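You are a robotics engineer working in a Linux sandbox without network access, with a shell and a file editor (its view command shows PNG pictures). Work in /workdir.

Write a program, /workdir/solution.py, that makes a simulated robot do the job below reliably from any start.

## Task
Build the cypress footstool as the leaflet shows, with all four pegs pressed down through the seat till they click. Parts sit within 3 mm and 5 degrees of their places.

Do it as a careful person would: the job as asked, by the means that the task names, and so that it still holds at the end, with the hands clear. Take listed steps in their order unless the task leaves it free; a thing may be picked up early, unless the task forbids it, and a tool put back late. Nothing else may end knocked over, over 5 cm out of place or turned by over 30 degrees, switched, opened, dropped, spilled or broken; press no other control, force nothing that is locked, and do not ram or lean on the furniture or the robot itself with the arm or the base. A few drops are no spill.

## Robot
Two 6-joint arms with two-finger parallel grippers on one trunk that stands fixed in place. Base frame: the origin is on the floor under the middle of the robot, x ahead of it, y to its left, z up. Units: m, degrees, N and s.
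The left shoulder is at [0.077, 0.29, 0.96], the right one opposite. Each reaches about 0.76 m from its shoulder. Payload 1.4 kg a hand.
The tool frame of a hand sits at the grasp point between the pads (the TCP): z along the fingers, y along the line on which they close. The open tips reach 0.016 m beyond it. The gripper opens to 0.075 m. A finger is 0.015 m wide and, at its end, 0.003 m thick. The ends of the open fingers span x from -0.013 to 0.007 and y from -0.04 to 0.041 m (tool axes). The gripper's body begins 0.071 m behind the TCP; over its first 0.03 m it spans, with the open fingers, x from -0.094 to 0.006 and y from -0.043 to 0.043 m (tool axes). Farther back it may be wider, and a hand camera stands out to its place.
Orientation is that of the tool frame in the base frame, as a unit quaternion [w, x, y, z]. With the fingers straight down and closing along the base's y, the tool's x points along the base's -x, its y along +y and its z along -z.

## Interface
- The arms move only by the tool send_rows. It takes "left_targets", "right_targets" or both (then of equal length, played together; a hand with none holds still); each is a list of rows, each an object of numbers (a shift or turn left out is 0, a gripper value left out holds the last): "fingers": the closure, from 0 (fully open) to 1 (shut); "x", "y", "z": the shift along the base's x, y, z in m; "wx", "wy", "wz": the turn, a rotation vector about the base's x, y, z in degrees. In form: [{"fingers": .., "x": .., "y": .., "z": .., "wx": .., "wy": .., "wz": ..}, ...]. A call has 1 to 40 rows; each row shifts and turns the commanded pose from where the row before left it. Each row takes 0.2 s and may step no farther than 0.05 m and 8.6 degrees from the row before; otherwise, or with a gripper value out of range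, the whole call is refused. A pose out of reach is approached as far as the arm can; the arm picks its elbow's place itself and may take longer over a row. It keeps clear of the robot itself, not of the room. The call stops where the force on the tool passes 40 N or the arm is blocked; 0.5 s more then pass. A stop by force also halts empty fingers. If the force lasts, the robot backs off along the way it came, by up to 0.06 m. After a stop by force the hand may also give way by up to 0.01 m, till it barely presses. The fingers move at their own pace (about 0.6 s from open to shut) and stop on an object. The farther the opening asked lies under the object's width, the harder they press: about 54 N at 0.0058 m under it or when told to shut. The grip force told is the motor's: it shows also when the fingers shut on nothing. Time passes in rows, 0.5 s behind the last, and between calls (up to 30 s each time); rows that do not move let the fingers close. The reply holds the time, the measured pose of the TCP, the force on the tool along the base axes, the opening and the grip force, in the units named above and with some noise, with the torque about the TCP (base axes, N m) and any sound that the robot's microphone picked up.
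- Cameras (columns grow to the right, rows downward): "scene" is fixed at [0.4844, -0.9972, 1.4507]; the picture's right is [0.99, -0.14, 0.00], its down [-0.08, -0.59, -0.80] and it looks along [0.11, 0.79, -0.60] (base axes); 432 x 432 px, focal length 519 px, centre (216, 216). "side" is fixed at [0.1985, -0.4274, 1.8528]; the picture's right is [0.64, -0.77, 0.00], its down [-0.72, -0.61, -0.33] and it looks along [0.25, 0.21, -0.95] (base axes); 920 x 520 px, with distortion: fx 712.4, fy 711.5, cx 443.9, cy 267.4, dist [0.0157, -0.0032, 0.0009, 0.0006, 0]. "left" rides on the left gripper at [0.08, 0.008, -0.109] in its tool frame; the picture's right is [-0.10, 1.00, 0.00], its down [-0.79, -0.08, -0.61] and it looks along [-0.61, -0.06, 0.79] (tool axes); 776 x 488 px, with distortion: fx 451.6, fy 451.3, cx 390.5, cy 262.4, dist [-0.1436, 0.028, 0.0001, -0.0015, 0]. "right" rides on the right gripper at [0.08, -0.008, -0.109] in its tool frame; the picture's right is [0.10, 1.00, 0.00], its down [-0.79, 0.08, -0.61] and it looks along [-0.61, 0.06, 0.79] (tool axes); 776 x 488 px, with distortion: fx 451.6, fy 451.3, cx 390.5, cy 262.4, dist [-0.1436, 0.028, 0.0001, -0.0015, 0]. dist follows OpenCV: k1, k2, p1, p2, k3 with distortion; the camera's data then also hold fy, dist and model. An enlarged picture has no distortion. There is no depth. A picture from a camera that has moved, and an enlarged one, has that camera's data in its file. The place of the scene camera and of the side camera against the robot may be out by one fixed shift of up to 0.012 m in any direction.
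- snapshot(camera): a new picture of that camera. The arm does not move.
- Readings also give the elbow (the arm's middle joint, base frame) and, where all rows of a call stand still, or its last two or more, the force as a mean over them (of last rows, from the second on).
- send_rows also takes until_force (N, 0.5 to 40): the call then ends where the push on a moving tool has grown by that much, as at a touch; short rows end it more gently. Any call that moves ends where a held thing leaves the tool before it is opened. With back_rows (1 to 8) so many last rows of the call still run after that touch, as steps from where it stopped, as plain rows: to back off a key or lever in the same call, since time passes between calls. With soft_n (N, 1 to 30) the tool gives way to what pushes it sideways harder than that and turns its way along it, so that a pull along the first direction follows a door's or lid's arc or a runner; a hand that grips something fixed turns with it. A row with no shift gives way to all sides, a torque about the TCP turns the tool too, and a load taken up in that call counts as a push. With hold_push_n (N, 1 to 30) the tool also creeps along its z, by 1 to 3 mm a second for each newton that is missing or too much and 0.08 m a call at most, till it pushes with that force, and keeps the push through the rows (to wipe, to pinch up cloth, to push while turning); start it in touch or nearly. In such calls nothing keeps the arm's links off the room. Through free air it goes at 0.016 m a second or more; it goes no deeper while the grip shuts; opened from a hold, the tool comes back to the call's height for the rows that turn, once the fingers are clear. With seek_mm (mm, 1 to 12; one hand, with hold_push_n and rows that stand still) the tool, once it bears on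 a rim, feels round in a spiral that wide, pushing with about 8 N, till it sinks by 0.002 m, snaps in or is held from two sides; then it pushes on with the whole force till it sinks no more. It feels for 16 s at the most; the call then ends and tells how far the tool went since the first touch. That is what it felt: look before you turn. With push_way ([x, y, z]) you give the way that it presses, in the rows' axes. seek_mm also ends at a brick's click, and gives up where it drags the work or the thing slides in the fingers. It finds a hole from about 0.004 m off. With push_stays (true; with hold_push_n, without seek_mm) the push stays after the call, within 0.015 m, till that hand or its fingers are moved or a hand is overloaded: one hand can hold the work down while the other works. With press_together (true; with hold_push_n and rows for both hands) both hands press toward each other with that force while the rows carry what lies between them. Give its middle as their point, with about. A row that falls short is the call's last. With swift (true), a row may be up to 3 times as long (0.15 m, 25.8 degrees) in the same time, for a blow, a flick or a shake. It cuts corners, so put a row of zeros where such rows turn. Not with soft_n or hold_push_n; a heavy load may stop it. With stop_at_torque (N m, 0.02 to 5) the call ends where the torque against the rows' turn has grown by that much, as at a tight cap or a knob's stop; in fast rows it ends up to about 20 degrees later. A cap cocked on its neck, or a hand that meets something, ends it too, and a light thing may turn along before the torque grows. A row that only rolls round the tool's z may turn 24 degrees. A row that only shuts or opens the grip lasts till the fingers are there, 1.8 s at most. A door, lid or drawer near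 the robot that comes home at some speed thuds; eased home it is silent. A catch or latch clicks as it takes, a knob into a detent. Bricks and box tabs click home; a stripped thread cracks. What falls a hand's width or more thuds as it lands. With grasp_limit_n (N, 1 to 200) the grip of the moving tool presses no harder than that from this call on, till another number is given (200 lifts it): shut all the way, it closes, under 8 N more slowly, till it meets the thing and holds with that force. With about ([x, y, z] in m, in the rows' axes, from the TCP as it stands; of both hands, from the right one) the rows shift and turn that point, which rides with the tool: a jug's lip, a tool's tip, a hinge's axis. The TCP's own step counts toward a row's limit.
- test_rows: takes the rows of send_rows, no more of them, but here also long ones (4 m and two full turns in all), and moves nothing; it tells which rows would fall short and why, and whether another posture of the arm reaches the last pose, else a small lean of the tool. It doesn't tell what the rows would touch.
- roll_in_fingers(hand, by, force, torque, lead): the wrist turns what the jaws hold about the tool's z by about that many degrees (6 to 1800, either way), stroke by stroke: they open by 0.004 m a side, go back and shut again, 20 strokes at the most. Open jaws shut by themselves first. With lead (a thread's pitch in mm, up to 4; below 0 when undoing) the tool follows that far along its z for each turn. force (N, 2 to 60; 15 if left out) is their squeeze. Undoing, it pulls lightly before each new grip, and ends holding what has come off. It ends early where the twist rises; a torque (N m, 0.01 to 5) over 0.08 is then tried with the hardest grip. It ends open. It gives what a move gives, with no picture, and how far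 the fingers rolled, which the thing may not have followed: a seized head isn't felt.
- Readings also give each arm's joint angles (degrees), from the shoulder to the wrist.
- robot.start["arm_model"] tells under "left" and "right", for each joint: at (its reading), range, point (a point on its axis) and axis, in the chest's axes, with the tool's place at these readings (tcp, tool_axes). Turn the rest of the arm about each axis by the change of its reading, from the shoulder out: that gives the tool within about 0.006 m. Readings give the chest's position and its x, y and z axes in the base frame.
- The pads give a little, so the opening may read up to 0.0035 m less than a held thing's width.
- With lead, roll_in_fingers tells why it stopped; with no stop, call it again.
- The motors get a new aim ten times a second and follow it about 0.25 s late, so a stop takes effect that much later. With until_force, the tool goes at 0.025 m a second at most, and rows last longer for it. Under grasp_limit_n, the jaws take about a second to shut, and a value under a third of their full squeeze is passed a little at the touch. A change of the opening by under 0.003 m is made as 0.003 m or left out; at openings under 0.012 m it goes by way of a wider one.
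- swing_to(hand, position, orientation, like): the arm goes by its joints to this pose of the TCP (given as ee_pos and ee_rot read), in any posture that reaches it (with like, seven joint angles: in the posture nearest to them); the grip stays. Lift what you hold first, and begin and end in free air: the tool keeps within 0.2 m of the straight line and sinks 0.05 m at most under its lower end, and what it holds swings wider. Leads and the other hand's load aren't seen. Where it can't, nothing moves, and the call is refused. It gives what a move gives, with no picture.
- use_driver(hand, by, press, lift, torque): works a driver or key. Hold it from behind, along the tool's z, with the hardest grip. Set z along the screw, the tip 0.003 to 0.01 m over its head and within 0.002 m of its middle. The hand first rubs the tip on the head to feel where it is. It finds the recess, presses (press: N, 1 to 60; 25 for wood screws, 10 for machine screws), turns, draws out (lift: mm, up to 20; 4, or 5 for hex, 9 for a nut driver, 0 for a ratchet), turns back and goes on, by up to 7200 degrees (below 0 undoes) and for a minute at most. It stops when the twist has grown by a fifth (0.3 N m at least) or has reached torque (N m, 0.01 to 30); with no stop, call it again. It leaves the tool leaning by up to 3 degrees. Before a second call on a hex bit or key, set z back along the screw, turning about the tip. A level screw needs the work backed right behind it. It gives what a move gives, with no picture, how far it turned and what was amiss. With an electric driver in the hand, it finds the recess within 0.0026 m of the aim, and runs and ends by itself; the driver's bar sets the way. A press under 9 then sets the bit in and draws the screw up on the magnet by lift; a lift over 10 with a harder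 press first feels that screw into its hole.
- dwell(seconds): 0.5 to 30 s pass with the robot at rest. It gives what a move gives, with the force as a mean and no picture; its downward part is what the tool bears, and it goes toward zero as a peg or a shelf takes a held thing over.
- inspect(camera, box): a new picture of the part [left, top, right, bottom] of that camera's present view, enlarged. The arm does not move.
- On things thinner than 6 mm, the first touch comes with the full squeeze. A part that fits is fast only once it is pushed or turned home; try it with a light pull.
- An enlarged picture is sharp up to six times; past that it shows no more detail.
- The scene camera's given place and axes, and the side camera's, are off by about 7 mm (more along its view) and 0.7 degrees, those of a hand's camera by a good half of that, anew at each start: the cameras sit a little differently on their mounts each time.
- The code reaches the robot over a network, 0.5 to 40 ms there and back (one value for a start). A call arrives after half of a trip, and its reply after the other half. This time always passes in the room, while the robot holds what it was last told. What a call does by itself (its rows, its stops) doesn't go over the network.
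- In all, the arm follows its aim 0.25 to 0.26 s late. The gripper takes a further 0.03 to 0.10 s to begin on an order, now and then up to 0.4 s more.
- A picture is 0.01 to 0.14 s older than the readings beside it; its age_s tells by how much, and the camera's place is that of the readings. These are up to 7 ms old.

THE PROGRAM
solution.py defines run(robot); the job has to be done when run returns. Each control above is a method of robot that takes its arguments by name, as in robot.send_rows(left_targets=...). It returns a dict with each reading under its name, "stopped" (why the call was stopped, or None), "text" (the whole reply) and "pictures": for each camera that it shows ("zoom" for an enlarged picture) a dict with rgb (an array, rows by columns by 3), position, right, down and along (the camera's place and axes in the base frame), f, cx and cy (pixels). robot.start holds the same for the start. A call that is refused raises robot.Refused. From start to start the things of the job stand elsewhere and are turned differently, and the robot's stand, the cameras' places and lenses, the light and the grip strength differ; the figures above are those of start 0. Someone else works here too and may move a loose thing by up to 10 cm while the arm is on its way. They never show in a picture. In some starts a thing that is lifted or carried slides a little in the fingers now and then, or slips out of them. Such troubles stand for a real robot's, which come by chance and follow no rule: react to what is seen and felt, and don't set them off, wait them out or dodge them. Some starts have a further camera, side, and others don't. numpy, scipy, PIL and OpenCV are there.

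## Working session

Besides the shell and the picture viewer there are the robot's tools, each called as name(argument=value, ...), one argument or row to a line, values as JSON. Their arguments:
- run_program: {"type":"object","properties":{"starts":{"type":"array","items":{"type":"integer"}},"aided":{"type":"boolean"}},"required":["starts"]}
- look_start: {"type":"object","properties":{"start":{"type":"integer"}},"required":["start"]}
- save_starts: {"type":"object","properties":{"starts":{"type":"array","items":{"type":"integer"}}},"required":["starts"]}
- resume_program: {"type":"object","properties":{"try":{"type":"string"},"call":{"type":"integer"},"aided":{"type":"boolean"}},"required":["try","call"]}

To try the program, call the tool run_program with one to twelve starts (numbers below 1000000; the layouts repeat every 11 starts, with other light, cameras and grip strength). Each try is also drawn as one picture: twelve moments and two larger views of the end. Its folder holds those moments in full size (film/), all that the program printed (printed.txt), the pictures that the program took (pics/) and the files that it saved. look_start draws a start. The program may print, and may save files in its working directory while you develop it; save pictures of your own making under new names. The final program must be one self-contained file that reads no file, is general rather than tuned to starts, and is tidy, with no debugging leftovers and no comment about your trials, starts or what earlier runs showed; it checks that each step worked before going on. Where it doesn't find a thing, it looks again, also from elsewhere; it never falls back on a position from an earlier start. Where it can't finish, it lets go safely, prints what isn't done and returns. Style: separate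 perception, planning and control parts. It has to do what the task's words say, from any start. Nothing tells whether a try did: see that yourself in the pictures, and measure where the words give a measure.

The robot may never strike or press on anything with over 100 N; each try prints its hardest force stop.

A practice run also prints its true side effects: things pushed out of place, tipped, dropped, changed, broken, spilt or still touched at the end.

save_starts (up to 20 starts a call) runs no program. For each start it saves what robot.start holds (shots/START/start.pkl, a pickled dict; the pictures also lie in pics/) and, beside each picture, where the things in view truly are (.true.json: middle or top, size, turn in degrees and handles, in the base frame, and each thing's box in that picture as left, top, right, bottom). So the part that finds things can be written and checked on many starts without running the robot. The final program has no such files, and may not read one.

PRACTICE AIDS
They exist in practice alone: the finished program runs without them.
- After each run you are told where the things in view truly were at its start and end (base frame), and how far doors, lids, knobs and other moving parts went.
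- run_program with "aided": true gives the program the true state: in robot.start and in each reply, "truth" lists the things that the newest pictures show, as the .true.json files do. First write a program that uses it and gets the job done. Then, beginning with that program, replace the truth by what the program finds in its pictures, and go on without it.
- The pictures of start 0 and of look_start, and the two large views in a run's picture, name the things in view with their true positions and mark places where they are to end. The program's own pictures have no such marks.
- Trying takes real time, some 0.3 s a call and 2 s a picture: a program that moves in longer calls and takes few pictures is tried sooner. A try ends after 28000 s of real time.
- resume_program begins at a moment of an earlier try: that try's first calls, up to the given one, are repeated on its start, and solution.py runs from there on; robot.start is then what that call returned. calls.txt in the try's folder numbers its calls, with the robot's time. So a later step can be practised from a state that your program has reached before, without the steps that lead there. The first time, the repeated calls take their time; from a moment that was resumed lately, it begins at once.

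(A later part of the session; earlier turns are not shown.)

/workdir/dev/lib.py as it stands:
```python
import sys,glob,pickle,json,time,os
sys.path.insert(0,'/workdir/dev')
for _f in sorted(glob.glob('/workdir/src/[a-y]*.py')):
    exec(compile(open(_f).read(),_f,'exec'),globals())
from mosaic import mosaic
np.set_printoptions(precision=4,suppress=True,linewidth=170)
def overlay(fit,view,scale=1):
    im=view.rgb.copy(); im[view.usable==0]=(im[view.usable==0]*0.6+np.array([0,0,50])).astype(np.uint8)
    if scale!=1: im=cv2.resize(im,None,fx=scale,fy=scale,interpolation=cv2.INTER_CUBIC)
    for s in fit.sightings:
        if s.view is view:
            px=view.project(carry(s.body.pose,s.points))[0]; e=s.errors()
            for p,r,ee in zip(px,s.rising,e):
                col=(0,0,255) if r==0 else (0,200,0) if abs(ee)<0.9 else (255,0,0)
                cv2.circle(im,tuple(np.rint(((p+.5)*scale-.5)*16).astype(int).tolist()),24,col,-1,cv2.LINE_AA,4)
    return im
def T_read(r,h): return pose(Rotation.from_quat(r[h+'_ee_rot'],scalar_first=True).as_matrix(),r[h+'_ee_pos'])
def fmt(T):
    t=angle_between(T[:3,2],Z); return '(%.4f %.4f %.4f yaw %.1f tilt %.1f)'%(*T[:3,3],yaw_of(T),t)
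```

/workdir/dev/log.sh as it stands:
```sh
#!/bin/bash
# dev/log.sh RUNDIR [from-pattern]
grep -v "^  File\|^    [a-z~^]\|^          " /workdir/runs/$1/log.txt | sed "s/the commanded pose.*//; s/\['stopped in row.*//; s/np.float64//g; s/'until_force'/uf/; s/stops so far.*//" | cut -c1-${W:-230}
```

```bash
cd /workdir; cat src/d_fit.py; ls runs/028_start90/pics | sed -n '1,400p' | grep -E '^(24|25|26|27)' | tr '\n' ' '; ls runs/028_start90/ck | tr '\n' ' '
```

```text
# ======================================================================================
# Perception, first part: laying the parts' edges over pictures.
# ======================================================================================

GLARE = 0.2  # pixels by which bright faces usually spread over their edges
FEWEST_SAMPLES = 4
GRAZING = 0.42  # the sine of the lowest angle from which a lying peg shows its colour
PEG_RED = 55  # the least redness of a peg; wood and empty holes have less
PALM_SHADE = 0.085  # this near to a hand, a top face need not be bright


@dataclass
class Tie:
    """What is known beforehand: a frame's pose in a parent (None: the base), and its covariance along the base axes."""

    child: Frame
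    expected: np.ndarray
    doubt: np.ndarray
    parent: Frame = None

    @cached_property
    def stiffness(self):
        return np.linalg.cholesky(np.linalg.inv(self.doubt)).T


def spread(metres, degrees, axes=np.eye(4)):
    """A covariance of shift and turn, from the spreads along the axes of a pose."""
    scaled = np.kron(np.eye(2), axes[:3, :3]) * np.r_[np.broadcast_to(metres, 3), np.radians(np.broadcast_to(degrees, 3))]
    return scaled @ scaled.T


def camera_pose(picture):
    axes = np.array([picture["right"], picture["down"], picture["along"]], float).T
    return pose(Rotation.from_matrix(axes).as_matrix(), picture["position"])


class View:
    """A picture without distortion, from a camera that is mounted on a frame."""

    def __init__(self, picture, frame, mount=None):
        self.frame, self.mount = frame, np.eye(4) if mount is None else mount
        self.f = float(picture["f"])
        self.centre = np.array([picture["cx"], picture["cy"]], float) - 0.5
        rgb = np.ascontiguousarray(picture["rgb"])
        valid = np.ones(rgb.shape[:2], np.uint8)
        if picture.get("dist") is not None:
            rgb, valid = self._undistort(picture, rgb, valid)
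        self.rgb = rgb
        self.grey = rgb.astype(np.float32).mean(2)
        self.usable = cv2.erode(valid, np.ones((7, 7), np.uint8), borderValue=0)
        self.glare = GLARE
        self.palms = []

    def _undistort(self, picture, rgb, valid):
        size, dist = np.array(rgb.shape[1::-1]), np.array(picture["dist"], float)
        lens = np.array([[self.f, 0, self.centre[0]], [0, picture["fy"], self.centre[1]], [0, 0, 1]])
        border = size // 10 if dist[0] < -0.05 else 0 * size
        self.centre = self.centre + border
        ideal = np.array([[self.f, 0, self.centre[0]], [0, self.f, self.centre[1]], [0, 0, 1]])
        maps = cv2.initUndistortRectifyMap(lens, dist, None, ideal, (size + 2 * border).tolist(), cv2.CV_32FC1)
        return cv2.remap(rgb, *maps, cv2.INTER_CUBIC, borderMode=cv2.BORDER_REPLICATE), cv2.remap(valid, *maps, cv2.INTER_NEAREST)

    @property
    def pose(self):
        return self.frame.pose @ self.mount

    def project(self, points):
        """Pixels and depths of points in the base frame."""
        local = carry(inverse(self.pose), points)
        return local[..., :2] / np.maximum(local[..., 2:], 1e-3) * self.f + self.centre, local[..., 2]

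    def rays(self, pixels):
        flat = (np.asarray(pixels, float) - self.centre) / self.f
        return unit(np.concatenate([flat, np.ones_like(flat[..., :1])], -1)) @ self.pose[:3, :3].T

    def on_level(self, pixels, height):
        """Where the rays of these pixels meet a level plane."""
        rays, eye = self.rays(pixels), self.pose[:3, 3]
        return eye + rays * (height - eye[2]) / np.minimum(rays[..., 2:], -1e-3)

    def shows(self, pixels):
        u, v = np.rint(pixels).clip(-1, 1e4).astype(int).T
        high, wide = self.usable.shape
        return (u >= 0) & (v >= 0) & (u < wide) & (v < high) & (self.usable[v.clip(0, high - 1), u.clip(0, wide - 1)] > 0)

    def cover(self, corners, margin):
        """Rules out the pixels behind a convex lump, widened by margin (m)."""
        local = carry(inverse(self.pose), corners)
        front, back = local[local[:, 2] >= 0.01], local[local[:, 2] < 0.01]
        if len(front) == 0:
            return
        cuts = [a + (b - a) * (a[2] - 0.01) / (a[2] - b[2]) for a in front for b in back]
        local = np.vstack([front] + cuts)
        ring = np.array([(math.cos(a), math.sin(a), 0) for a in np.arange(8) * np.pi / 4]) * margin
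        local = (local[:, None] + ring).reshape(-1, 3)
        pixels = (local[:, :2] / local[:, 2:] * self.f + self.centre).clip(-2e4, 2e4)
        cv2.fillConvexPoly(self.usable, cv2.convexHull(np.rint(pixels).astype(np.int32)), 0)

    @cached_property
    def red(self):
        red, green, _ = cv2.split(cv2.GaussianBlur(self.rgb.astype(np.float32), (0, 0), 0.6))
        return np.maximum(400 * (red - green) / (red + green + 25), 0)

    @cached_property
    def grey_edges(self):
        return self._edge_maps(self.grey + 25)

    @cached_property
    def red_edges(self):
        return self._edge_maps(cv2.GaussianBlur(self.red, (0, 0), 1.2) + 30)

    def _edge_maps(self, image):
        """For 16 directions, how clearly the image rises that way nearby, at a third of its size."""
        level = np.log(cv2.GaussianBlur(image, (0, 0), 1.2))
        du, dv = cv2.Sobel(level, cv2.CV_32F, 1, 0) / 8, cv2.Sobel(level, cv2.CV_32F, 0, 1) / 8
        size = np.hypot(du, dv) + 1e-6
        strength = np.clip((size - 0.01) / 0.04, 0, 1) * self.usable
        maps = []
        for angle in np.arange(16) * np.pi / 8:
            agreement = np.clip(((du * math.cos(angle) + dv * math.sin(angle)) / size - 0.85) / 0.1, 0, 1)
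            maps.append(cv2.GaussianBlur(cv2.dilate(strength * agreement, np.ones((3, 3))), (0, 0), 1.5)[1::3, 1::3])
        return np.array(maps)


@dataclass
class Sighting:
    """The edge samples of one body that one view should show, and where the picture has them."""

    view: View
    body: Body
    points: np.ndarray
    pixels: np.ndarray
    normals: np.ndarray
    lengthwise: np.ndarray  # which samples would stay on their edge if the body slid along its longest side
    bright_side: np.ndarray
    weights: np.ndarray
    coarseness: float  # pixels within which an edge counts as met
    found: np.ndarray = None
    rising: np.ndarray = None
    scale: float = 1.0  # pixels beyond which an error counts less and less
    pull: float = 1.0

    def errors(self):
        pixels, _ = self.view.project(carry(self.body.pose, self.points))
        return ((self.found - pixels) * self.normals).sum(1) + self.view.glare * self.glaring

    def met(self):
        if self.body.shape is PEG:
            core, _ = self.view.project(carry(self.body.pose, self.points * [0.3, 0.3, 0.9]))
            if np.median(sample(self.view.red, core[None])) < PEG_RED:
                return np.zeros(len(core), bool)
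        return (self.rising != 0) & (np.abs(self.errors()) < self.coarseness)

    @property
    def glaring(self):
        return self.rising * (self.body.shape.channel == "grey")


def box_crossings(body, eye, points, margin=0.0):
    """Where the lines from the eye (0) through the points (1) enter and leave the body's boxes."""
    back = inverse(body.pose)
    eye, points = carry(back, eye), carry(back, points)
    ways = points - eye
    ways = np.where(np.abs(ways) < 1e-9, 1e-9, ways)[:, None]
    first = (body.shape.boxes[:, 0] - margin - eye) / ways
    second = (body.shape.boxes[:, 1] + margin - eye) / ways
    return np.minimum(first, second).max(2), np.maximum(first, second).min(2)


def may_overlap(eye, *pair):
    ways = [body.middle - eye for body in pair]
    sizes = [math.degrees(math.asin(min(1.0, body.shape.radius / norm(way)))) for body, way in zip(pair, ways)]
    return angle_between(*ways) < sum(sizes)


def sight(view, body, others=()):
    """Predicts which of a body's edge samples the view shows, and on which side of each the picture is brighter."""
    shape, rotation, eye = body.shape, body.pose[:3, :3], view.pose[:3, 3]
    if shape is PEG and abs(rotation[2, 2]) < 0.5 and unit(eye - body.middle)[2] < GRAZING:
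        return None
    if isinstance(shape, Board):
        own, tangents, inward = shape.points, shape.tangents, None
    else:
        own, tangents, inward = shape.outline(carry(inverse(body.pose), eye))
    points = carry(body.pose, own)
    pixels, depths = view.project(points)
    index = np.flatnonzero((depths > 0.02) & view.shows(pixels))
    if len(index) < FEWEST_SAMPLES:
        return None
    own, points, pixels = own[index], points[index], pixels[index]
    along = view.project(points + tangents[index] @ rotation.T * 0.001)[0] - pixels
    normals = unit(along[:, ::-1] * [-1, 1])
    if inward is None:
        keep, bright_side, crease = board_faces(view, body, index, points, pixels, normals)
        for palm in view.palms:
            bright_side[np.linalg.norm(points - palm, axis=1) < PALM_SHADE] = 0
    else:
        bright_side = np.sign(((view.project(points + inward[index] @ rotation.T * 0.1)[0] - pixels) * normals).sum(1))
        keep = crease = np.ones(len(index), bool)
    weights = np.minimum(1, np.linalg.norm(along, axis=1) * SAMPLE_STEP * 1000 / 6)
    for other in others:
        if other is not body and may_overlap(eye, body, other):
            enter, leave = box_crossings(other, eye, points, 0.001)
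            crossed = (enter < leave) & (leave > 0)
            keep = keep & ~(crossed & (enter < 1)).any(1)
            bright_side[crossed.any(1) & ~crease] = 0
            weights[crossed.any(1) & ~crease] *= other.shape.plainness
    if keep.sum() < FEWEST_SAMPLES:
        return None
    coarseness = max(0.9, shape.fidelity * view.f / np.median(depths[index]))
    lengthwise = np.abs(tangents[index, shape.high[:2].argmax()]) > 0.9
    return Sighting(view, body, *(column[keep] for column in (own, pixels, normals, lengthwise, bright_side, weights)), coarseness)


def board_faces(view, body, index, points, pixels, normals):
    """Which samples are in plain sight, on which side they have a top face, and which show both their faces."""
    rotation, eye = body.pose[:3, :3], view.pose[:3, 3]
    faces = body.shape.normals[index] @ rotation.T
    across = view.project(points[:, None] + body.shape.across[index] @ rotation.T * 0.1)[0] - pixels[:, None]
    widths = (across * normals[:, None]).sum(2) * 10
    shown = ((faces * (eye - points)[:, None]).sum(2) > 0) & (np.abs(widths) > 0.7)
    enter, leave = box_crossings(body, eye, points)
    buried = (np.minimum(leave, 1) - enter).max(1, initial=0) * np.linalg.norm(points - eye, axis=1) > 0.004
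    keep = shown.any(1) & ~(shown & (np.abs(widths) < 3)).any(1) & ~buried
    return keep, (np.sign(widths) * (shown & (faces[..., 2] > 0.8))).sum(1), shown.all(1)


def sample(image, pixels):
    """Reads an image at a table of pixel places."""
    pixels = pixels.astype(np.float32)
    return cv2.remap(image, pixels[..., 0], pixels[..., 1], cv2.INTER_LINEAR, borderMode=cv2.BORDER_REPLICATE)


def find_edges(sighting, reach):
    """Looks up to reach pixels to both sides of each sample for the picture's edge."""
    step = max(0.5, reach / 12)
    half = int(reach / step) + 4
    offsets = np.arange(-half, half + 1) * step
    normals = sighting.normals
    line = sighting.pixels[:, None] + offsets[:, None] * normals[:, None]
    sideways = (normals[:, ::-1] * [1, -1])[:, None]
    image = getattr(sighting.view, sighting.body.shape.channel)
    profile = sum(sample(image, line + k * sideways) for k in (-1.2, 0, 1.2)) / 3
    taps = [0.25, 0.45, 0.3] if step < 0.8 else [0.7, 0.3, 0.0]
    size = profile.shape[1]
    pairs = [(profile[:, 3 + k:size - 3 + k], profile[:, 3 - k:size - 3 - k]) for k in (1, 2, 3)]
    slope = sum(tap * (ahead - behind) for tap, (ahead, behind) in zip(taps, pairs))
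    side = sighting.bright_side[:, None]
    height = np.where(side == 0, np.abs(slope), side * slope)
    contrast = height[:, 1:-1] / (profile[:, 4:-4] + 40)
    peak = (height[:, 1:-1] >= height[:, :-2]) & (height[:, 1:-1] > height[:, 2:]) & (contrast > sighting.body.shape.faintest)
    score = np.where(peak, np.minimum(contrast, 0.3) * np.exp(-(offsets[4:-4] / reach) ** 2), 0)
    rows, best = np.arange(len(score)), score.argmax(1)
    left, middle, right = (height[rows, best + k] for k in range(3))
    fine = np.clip(0.5 * (left - right) / np.minimum(left - 2 * middle + right, -1e-6), -0.5, 0.5)
    sighting.found = sighting.pixels + (offsets[4 + best] + fine * step)[:, None] * normals
    sighting.rising = np.sign(slope[rows, best + 1]) * ((score[rows, best] > 0) & sighting.view.shows(sighting.found))
    return sighting


class Fit:
    """Adjusts the tied frames until the bodies' edges lie on those of the views."""

    def __init__(self, views, ties, solids=()):
        self.views, self.ties, self.solids = views, ties, solids
        self.slots = {bond.child: slice(6 * k, 6 * k + 6) for k, bond in enumerate(ties)}
        self.size = 6 * len(ties) + len(views)
        self.sightings = {}
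        self.step()

    def predict(self, views, bodies):
        sightings = [sight(view, body, self.solids) for view in views for body in bodies]
        return [s for s in sightings if s is not None]

    def chosen(self, views=None, bodies=None):
        return [s for s in self.sightings.values() if s.view in (views or self.views) and (bodies is None or s.body in bodies)]

    def drop(self, views, bodies):
        for s in self.chosen(views, bodies):
            del self.sightings[s.view, s.body]

    def refine(self, views, bodies, reaches):
        for reach in reaches:
            self.drop(views, bodies)
            fresh = [find_edges(s, reach * max(1.0, s.coarseness / 1.2)) for s in self.predict(views, bodies)]
            self.sightings.update({(s.view, s.body): s for s in fresh})
            for share in (0.5, 0.25, 0.2):
                for s in fresh:
                    s.scale = max(reach * share, 0.6 * s.coarseness)
                self.step()
        return self

    def align(self, view, bodies, tries=4):
        """Brings these bodies' outline onto the view's edges, searching as far as it may be off."""
        self.drop([view], bodies)
        self.step()
        sightings = self.predict([view], bodies)
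        if not sightings:
            return
        slopes = np.vstack([self._edge_slopes(s) for s in sightings])
        reach = min(80.0, 3 * math.sqrt(np.percentile((slopes @ self.covariance * slopes).sum(1), 90)))
        if reach < 4:
            self.refine([view], bodies, (5, 3))
            return
        start, outcomes = self.state(), []
        pull = math.sqrt(max(1.0, 300 / len(slopes)))
        for warp in likely_warps(view, sightings, reach + 6, tries) or [np.copy]:
            self.restore(start)
            for s in sightings:
                s.found, s.rising, s.scale, s.pull = warp(s.pixels), np.ones(len(s.points)), 15.0, pull
                self.sightings[view, s.body] = s
            self.step()
            self.step()
            self.refine([view], bodies, (10, 5, 3) if reach > 12 else (5, 3))
            outcomes.append((self.merit(), self.state()))
            if self.support([view], bodies)[0] > 0.8:
                break
        self.restore(max(outcomes, key=lambda outcome: outcome[0])[1])

    def state(self):
        return [frame.pose for frame in self.slots], [view.glare for view in self.views], dict(self.sightings), self.covariance

    def restore(self, state):
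        poses, glares, sightings, self.covariance = state
        self.sightings = dict(sightings)
        for frame, where in zip(self.slots, poses):
            frame.pose = where
        for view, glare in zip(self.views, glares):
            view.glare = glare

    def support(self, views=None, bodies=None, ends_only=False):
        """The share of the expected edge samples that lie on an edge of the picture, and the number expected."""
        counted = [(s.weights * ~(s.lengthwise & ends_only), s.met()) for s in self.chosen(views, bodies)]
        expected = sum(weights.sum() for weights, _ in counted)
        return sum(weights[met].sum() for weights, met in counted) / max(expected, 1e-9), expected

    def merit(self):
        share, expected = self.support()
        return expected * share ** 2 - 0.5 * sum(norm(self._tie_terms(bond)[0]) ** 2 for bond in self.ties)

    def doubt(self, frame):
        return self.covariance[self.slots[frame], self.slots[frame]]

    def _tie_terms(self, bond):
        wanted = bond.expected if bond.parent is None else bond.parent.pose @ bond.expected
        step, spin = difference(wanted, bond.child.pose)
        slopes = np.zeros((6, self.size))
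        slopes[:, self.slots[bond.child]] = bond.stiffness
        if bond.parent in self.slots:
            slopes[:, self.slots[bond.parent]] = -bond.stiffness @ lever(wanted[:3, 3] - bond.parent.pose[:3, 3])
        return -bond.stiffness @ np.r_[step, np.radians(spin)], slopes

    def _edge_slopes(self, s):
        view, eye = s.view, s.view.pose
        points = carry(s.body.pose, s.points)
        local = carry(inverse(eye), points)
        depth = np.maximum(local[:, 2:], 0.01)
        way = np.c_[s.normals, -(s.normals * local[:, :2] / depth).sum(1)] @ eye[:3, :3].T * view.f / depth
        slopes = np.zeros((len(points), self.size))
        for frame, sign in ((s.body, 1), (view.frame, -1)):
            if frame in self.slots:
                slopes[:, self.slots[frame]] += sign * np.c_[way, np.cross(points - frame.pose[:3, 3], way)]
        return slopes

    def _edge_terms(self, s):
        slopes, errors = self._edge_slopes(s), s.errors()
        slopes[:, 6 * len(self.ties) + self.views.index(s.view)] = -s.glaring
        trust = s.pull * np.sqrt(s.weights * np.abs(s.rising)) / (1 + (errors / (1.5 * s.scale)) ** 2) / max(s.scale, 0.7)
        return errors * trust, slopes * trust[:, None]

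    def step(self):
        terms = [self._tie_terms(bond) for bond in self.ties] + [self._edge_terms(s) for s in self.sightings.values()]
        glares = np.eye(self.size)[6 * len(self.ties):] / 0.12
        terms.append((np.array([(GLARE - view.glare) / 0.12 for view in self.views]), glares))
        errors, slopes = np.concatenate([term[0] for term in terms]), np.vstack([term[1] for term in terms])
        self.covariance = np.linalg.inv(slopes.T @ slopes)
        change = self.covariance @ (slopes.T @ errors)
        for frame, slot in self.slots.items():
            step, spin = change[slot][:3], change[slot][3:]
            frame.pose = pose(cv2.Rodrigues(spin)[0] @ frame.pose[:3, :3], frame.pose[:3, 3] + step)
        for view, more in zip(self.views, change[6 * len(self.ties):]):
            view.glare += more


def lever(arm):
    """How a frame's small shift and turn move and turn a point at this arm from its origin."""
    return np.block([[np.eye(3), -skew(arm)], [np.zeros((3, 3)), np.eye(3)]])


def likely_warps(view, sightings, reach, count):
    """The shifts, turns and scalings of the predicted outline that meet the most edges in the picture."""
    sightings = [s for s in sightings if s.body.shape.channel == "grey"] or sightings
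    pixels, normals, sides = (np.concatenate([getattr(s, name) for s in sightings]) for name in ("pixels", "normals", "bright_side"))
    chosen = np.unique(np.linspace(0, len(pixels) - 1, 160).astype(int))
    pixels, normals, sides = pixels[chosen], normals[chosen], sides[chosen]
    span, centre = int(reach / 3) + 1, pixels.mean(0)
    maps = getattr(view, sightings[0].body.shape.channel + "_edges")
    maps = np.pad(maps, ((0, 0), (span, span), (span, span)), constant_values=0.2)
    windows = np.lib.stride_tricks.sliding_window_view(maps, (2 * span + 1, 2 * span + 1), axis=(1, 2))
    nearness = np.add.outer(*[np.linspace(-1, 1, 2 * span + 1) ** 2] * 2)
    share = min(1.0, reach / 40)
    found = []
    for degrees in np.array([0, -2.5, 2.5, -5, 5]) * share:
        for scale in 1 + np.array([0, -0.04, 0.04]) * share:
            matrix = scale * turn(Z, degrees)[:2, :2]
            u, v = np.rint(((pixels - centre) @ matrix.T + centre - 1) / 3).astype(int).T
            u, v = u.clip(0, windows.shape[2] - 1), v.clip(0, windows.shape[1] - 1)
            way = np.rint((np.arctan2(normals[:, 1], normals[:, 0]) + math.radians(degrees)) * 8 / np.pi).astype(int)
            ahead, behind = windows[way % 16, v, u], windows[(way + 8) % 16, v, u]
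            score = np.maximum(ahead * (sides >= 0)[:, None, None], behind * (sides <= 0)[:, None, None]).mean(0)
            score = (score - 0.03 * nearness).astype(np.float32)
            for dv, du in np.argwhere((score == cv2.dilate(score, np.ones((5, 5)))) & (score > 0.6 * score.max())):
                found.append((score[dv, du], matrix, 3.0 * (np.array([du, dv]) - span)))
    best = []
    for _, matrix, offset in sorted(found, key=lambda entry: -entry[0]):
        if len(best) < count and all(norm(offset - other) > 7 for _, other in best):
            best.append((matrix, offset))
    return [lambda p, matrix=matrix, offset=offset: (p - centre) @ matrix.T + centre + offset for matrix, offset in best]


242_right.json 242_right.png 243_zoom.json 243_zoom.png 249_right.json 249_right.png 250_zoom.json 250_zoom.png 251_zoom.json 251_zoom.png 255_right.json 255_right.png 259_right.json 259_right.png 273_side.json 273_side.png 274_right.json 274_right.png 276_left.json 276_left.png 278_left.json 278_left.png look111.pkl look114.pkl look117.pkl look12.pkl look122.pkl look130.pkl look137.pkl look148.pkl look151.pkl look154.pkl look158.pkl look167.pkl look173.pkl look179.pkl look190.pkl look193.pkl look195.pkl look197.pkl look200.pkl look21.pkl look210.pkl look215.pkl look223.pkl look226.pkl look230.pkl look244.pkl look246.pkl look248.pkl look251.pkl look26.pkl look264.pkl look267.pkl look271.pkl look28.pkl look285.pkl look288.pkl look290.pkl look293.pkl look296.pkl look299.pkl look302.pkl look305.pkl look308.pkl look31.pkl look311.pkl look314.pkl look317.pkl look320.pkl look327.pkl look330.pkl look333.pkl look336.pkl look339.pkl look342.pkl look345.pkl look348.pkl look35.pkl look351.pkl look354.pkl look357.pkl look360.pkl look363.pkl look370.pkl look373.pkl look375.pkl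 look378.pkl look381.pkl look384.pkl look387.pkl look390.pkl look393.pkl look396.pkl look399.pkl look402.pkl look405.pkl look42.pkl look47.pkl look50.pkl look52.pkl look55.pkl look6.pkl look63.pkl look68.pkl look71.pkl look74.pkl look78.pkl look87.pkl look9.pkl look94.pkl look99.pkl move0.pkl move111.pkl move148.pkl move190.pkl move223.pkl move241.pkl move257.pkl move26.pkl move278.pkl move320.pkl move363.pkl move47.pkl move68.pkl 
```

```bash
cd /workdir/dev; SAY=1 W=520 C=3 python off.py 28:90 246 248 251 264 267 271
```

```text
 look 246 l 0.3s P 0.92/39 d[-0.5 -0.2 0.0] 0.2 tool l[0.8 -0.8 0.9] 0.3 s[4 5 5]
 look 248 l 0.2s  tool l[-0.5 -1.4 0.3] 0.3 s[4 4 5]
 look 251 l 0.2s  tool l[0.1 1.9 0.4] 0.5 s[3 3 3]
 look 264 iclr 1.5s B 0.93/179 P 0.94/29 P 0.99/42 S 0.90/598 P 0.64/22 tool
 look 267 l 0.3s  tool l[-0.1 0.5 -1.4] 0.7 s[4 4 6]
 look 271 l 0.3s  tool l[0.3 1.1 -2.6] 0.3 s[3 3 4]
```

View /workdir/view/m1.png

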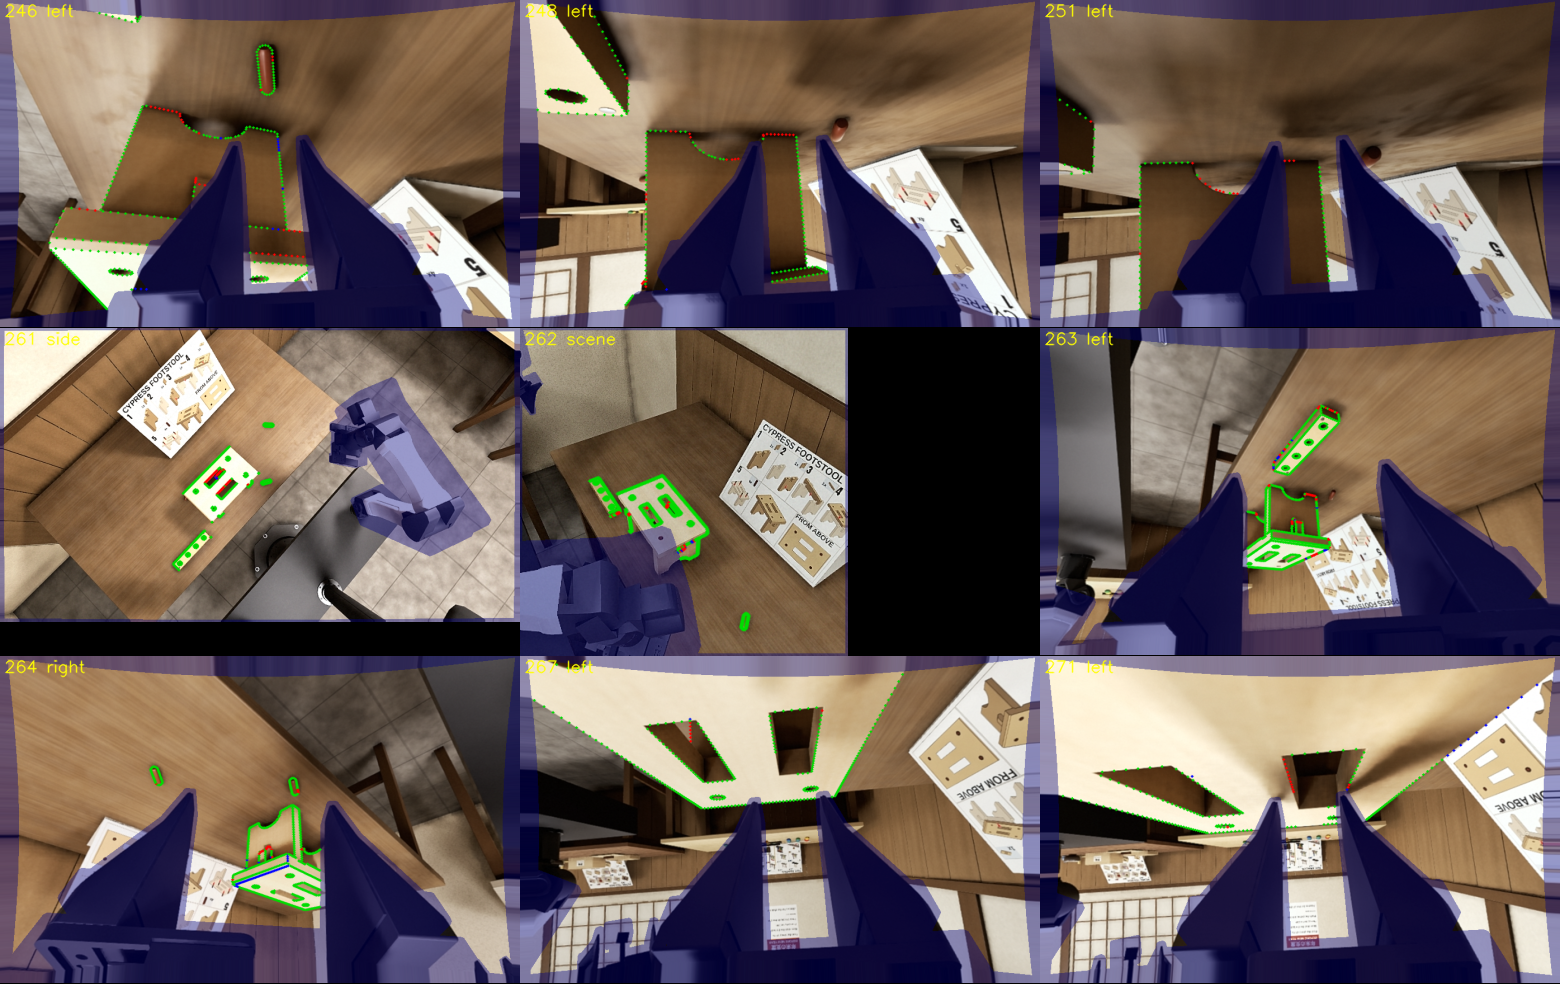

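```bash
cd /workdir; W=190 dev/log.sh 028_start86 | grep -vE '^   [0-9]+ ' | tail -62; W=190 dev/log.sh 028_start86 | grep -B22 -A3 'did not click' | head -70
```

```text
 look 380 rlc 1.7s P 0.96/42 d[0.3 -0.4 0.7] 1.8 S 0.77/483 d[0.1 0.4 -0.0] 0.0 tool l[0.4 -0.3 -1.2] 0.4 s[2 2 2] r[0.2 -1.1 -0.1] 0.3 s[2 3 3]
!! TROUBLE at 380 a peg did not click < press
== step at call 380 520s 21:42:48
withdraw left 
withdraw right 
survey 
park left   
park right   
 look 387 iclr 1.4s B 0.95/194 P 0.80/24 P 0.98/40 S 0.89/541 tool l[0.8 -1.6 -0.6] 0.3 s[3 3 3] r[1.2 1.6 0.4] 1.0 s[3 3 3]
= site [434.9 -218.0 740.0] y120.7 t0.0 built 4 {2: 18.1} {0, 1} 
park left    
shove  
 look 391 rl 1.3s S 0.75/596 d[0.1 0.3 0.0] 0.1 tool r[0.9 1.1 1.8] 0.6 s[3 4 4]
 look 394 r 0.3s S 0.92/154 d[-0.0 0.4 -0.0] 0.1 tool r[0.0 -1.2 0.1] 0.2 s[2 2 2]
let_go right  
 look 404 rlc 0.8s p 0.00/30 S 0.83/860 d[0.5 0.9 -0.0] 0.1 tool l[-3.5 -1.5 0.1] 0.3 s[2 1 1] r[0.9 1.1 0.1] 0.2 s[2 3 3]
 look 406 rl 0.9s S 0.81/482 d[-0.5 -0.3 -0.0] 0.3 P 0.87/15 d[0.3 -2.1 -5.6] 0.6 tool l[1.3 0.5 0.1] 0.1 s[1 1 0]
== step at call 406 551s 21:44:00
= site [447.2 -211.2 740.0] y121.0 t0.0 built 4 {2: 23.6} {0, 1} 
park left    
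press   stool [447.2 -211.2 740.0] y121.0 t0.0 
 look 409 r 0.4s p 0.47/17 S 0.99/78 d[0.5 0.7 0.0] 0.1 tool r[0.9 -1.0 -0.2] 0.5 s[3 4 4]
 look 414 r 0.3s p 0.63/17 S 0.99/70 tool
== step at call 425 578s 21:44:47
= site [447.7 -210.6 740.0] y121.1 t0.0 built 4  {0, 1, 2} 
park right    
 look 428 ir 0.6s B 0.98/104 P 0.95/12 S 0.87/485 d[-0.0 -0.6 0.0] 0.5 tool r[0.4 -0.5 -0.3] 0.5 s[3 2 3]
take left peg [413.7 287.2 746.0] y80.0 t90.0  
 look 430 l 0.6s P 0.00/39 tool l[0.2 -2.9 1.6] 0.4 s[5 4 4]
 look 430 l 0.5s P 0.00/25 tool l[0.2 -2.9 1.6] 0.4 s[5 4 4]
!! TROUBLE at 430 the peg is not where it was expected < transfer take grasp look
== step at call 430 588s 21:45:12
withdraw left 
withdraw right 
survey 
park left   
park right   
 look 437 iclr 1.3s B 0.91/219 d[-0.2 0.8 0.0] 0.2 P 0.60/8 d[-30.5 2.4 0.0] 13.2 S 0.93/677 tool l[1.8 -1.0 0.3] 0.2 s[3 2 3] r[1.4 0.4 1.3] 0.7 s[3 3 3]
= site [447.8 -211.2 740.0] y120.5 t0.0 built 4  {0, 1, 2} 
!! TROUBLE at 437 a peg lies where no hand can take it < next_move uncover
== step at call 437 598s 21:45:36
withdraw left 
withdraw right 
survey 
park left   
park right   
 look 441 iclr 0.6s B 0.92/219 P 0.59/8 S 0.92/677 tool
= site [447.8 -211.2 740.0] y120.5 t0.0 built 4  {0, 1, 2} 
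!! TROUBLE at 441 a peg lies where no hand can take it < next_move uncover
== step at call 441 598s 21:45:52
withdraw left 
withdraw right 
survey 
park left   
park right   
 look 445 iclr 0.7s B 0.92/219 P 0.58/8 S 0.92/677 tool
= site [447.8 -211.2 740.0] y120.5 t0.0 built 4  {0, 1, 2} 
!! TROUBLE at 445 a peg lies where no hand can take it < next_move uncover
withdraw left 
park left   
withdraw right 
park right   
   216 299s r n4 cmd[-16.8 -29.2 33.9] 0.3d got[-16.4 -30.6 32.1] F[-1 0 -0] w32.2 g0    
 look 219 ril 1.0s P 0.96/54 d[0.5 0.3 3.7] 3.7 S 0.86/754 d[0.7 0.9 -0.0] 0.5 tool r[1.2 1.6 -0.0] 0.6 s[2 3 3]
== step at call 219 299s 21:35:02
= site [421.6 -224.3 740.0] y120.8 t0.0 built 4 leg[-0.2 2.3 -0.0] y-0.5 t0.0 leg[-0.7 0.5 0.0] y-0.5 t0.0 rail[-0.4 1.4 0.9] y-0.6 t0.2 seat[-0.6 1.5 -0.1] y-0.6 t0.0 {1: 18.9}  
park left    
press   stool [421.6 -224.3 740.0] y120.8 t0.0 
   220 304s r n11 cmd[22.8 31.5 4.7] 47.3d got[22.4 32.1 5.5] F[-3 0 -1] w0.0 g42    
 look 221 r 0.6s S 0.69/97 d[-0.3 -0.2 -0.0] 0.0 tool r[1.4 1.9 2.2] 0.8 s[3 4 4]
   222 306s r n2 cmd[0.1 0.2 -18.5] 1.5d got[0.1 -1.1 -18.9] F[1 -1 1] w0.0 g42 {uf: 20.0}   
   223 307s r n1 cmd[0.1 1.0 0.4] 0.3d got[-0.2 1.0 -0.1] F[0 1 0] w0.0 g42    
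 look 224 r 0.5s S 0.64/93 tool r[0.3 0.7 0.5] 0.4 s[2 2 2]
   225 308s r n1 cmd[-0.1 -0.0 -1.8] 0.4d got[0.4 0.2 -1.2] F[0 -1 -0] w0.0 g42    
   226 309s r n4 cmd[-1.5 -1.1 -2.8] 0.7d got[-0.3 0.2 -0.9] F[1 0 4] w0.0 g42    
   227 311s r n5 cmd[-1.5 -1.0 -3.7] 0.7d got[-0.6 -1.0 -0.6] F[0 0 7] w0.0 g42    
   228 312s r n4 cmd[-1.4 -0.9 -3.1] 0.6d got[-0.5 1.6 -0.6] F[-1 -1 12] w0.0 g42    
   229 314s r n4 cmd[-1.4 -1.0 -3.1] 0.6d got[0.0 0.1 -0.7] F[-1 -1 15] w0.0 g43    
   230 315s r n4 cmd[-1.2 -0.8 -2.7] 0.5d got[-0.7 0.2 -1.0] F[-2 -2 22] w0.0 g42    
   231 316s r n5 cmd[-1.6 -1.0 -3.6] 0.7d got[-2.0 0.4 -1.9] F[-1 -2 26] w0.0 g42    
   232 318s r n5 cmd[-1.7 -1.0 -4.5] 0.7d got[-0.4 0.2 -3.4] F[-1 -2 25] w0.0 g42    
   233 320s r n8 cmd[10.3 7.0 14.4] 4.4d got[6.4 1.3 7.4] F[-2 -3 14] w0.0 g43    
   234 321s r n2 cmd[-2.0 -2.9 16.3] 1.4d got[-4.4 -4.4 10.0] F[-1 0 -1] w0.0 g42    
 look 236 rl 0.9s P 0.88/28 d[-0.4 -0.2 -0.6] 1.2 S 0.80/395 tool r[0.6 -0.2 0.1] 0.3 s[2 2 2]
!! TROUBLE at 236 a peg did not click < press
== step at call 236 321s 21:35:52
withdraw left 
withdraw right 
--
 look 361 ric 0.7s P 0.98/53 d[-0.7 -0.8 3.9] 2.5 S 0.96/580 tool r[1.0 -0.9 -0.8] 0.4 s[2 3 3]
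== step at call 361 496s 21:41:55
= site [434.8 -218.0 740.0] y120.7 t0.0 built 4 {2: 18.6} {0, 1} 
park left    
   362 499s l n5 cmd[-1.8 -1.9 -1.7] 20.0d got[-1.9 -1.9 -1.6] F[-1 -2 -1] w74.8 g0    
press   stool [434.8 -218.0 740.0] y120.7 t0.0 
   363 503s r n16 cmd[32.6 -30.1 -3.4] 82.2d got[33.7 -29.4 -2.5] F[-0 -0 -0] w0.0 g41    
 look 364 r 0.3s S 0.93/41 tool r[-0.1 -0.0 1.8] 0.6 s[3 4 4]
   365 504s r n2 cmd[-0.5 -2.0 -20.4] 1.2d got[-1.7 -1.9 -20.2] F[-0 -1 0] w0.0 g41 {uf: 20.0}   
   366 505s r n1 cmd[0.7 -0.0 -0.0] 0.1d got[1.2 -0.5 -0.5] F[-1 -1 0] w0.0 g42    
 look 367 r 0.3s S 1.00/52 tool
   368 506s r n1 cmd[0.3 0.4 -1.6] 0.2d got[0.4 0.2 -0.9] F[-0 -0 0] w0.0 g41    
   369 508s r n4 cmd[-1.3 -0.2 -3.1] 0.6d got[-0.3 -0.1 -1.0] F[-0 -0 5] w0.0 g42    
   370 509s r n5 cmd[-1.3 -0.2 -4.1] 0.6d got[-0.2 -0.1 -1.1] F[1 -0 13] w0.0 g41    
   371 511s r n5 cmd[-1.3 -0.2 -4.2] 0.6d got[-0.5 0.5 -0.6] F[-0 -0 18] w0.0 g41    
   372 512s r n4 cmd[-1.4 -0.3 -3.6] 0.6d got[-0.1 -0.5 -1.1] F[-0 0 23] w0.0 g41    
   373 514s r n5 cmd[-1.4 -0.3 -4.1] 0.6d got[-1.4 -0.1 -2.1] F[-1 -0 27] w0.0 g41    
   374 515s r n5 cmd[-1.5 -0.3 -5.1] 0.6d got[-0.3 -0.6 -4.2] F[-1 0 26] w0.0 g42    
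   375 517s r n5 cmd[-1.3 -0.3 -6.3] 0.4d got[-0.6 0.0 -1.1] F[-0 -0 36] w0.0 g41    
   376 519s r n9 cmd[9.4 1.8 19.2] 3.9d got[2.9 0.9 8.3] F[-1 0 18] w0.0 g42    
   377 520s r n2 cmd[0.5 0.2 17.4] 0.8d got[1.4 1.4 7.6] F[-2 -1 -0] w0.0 g41    
 look 380 rlc 1.7s P 0.96/42 d[0.3 -0.4 0.7] 1.8 S 0.77/483 d[0.1 0.4 -0.0] 0.0 tool l[0.4 -0.3 -1.2] 0.4 s[2 2 2] r[0.2 -1.1 -0.1] 0.3 s[2 3 3]
!! TROUBLE at 380 a peg did not click < press
== step at call 380 520s 21:42:48
withdraw left 
withdraw right 
```

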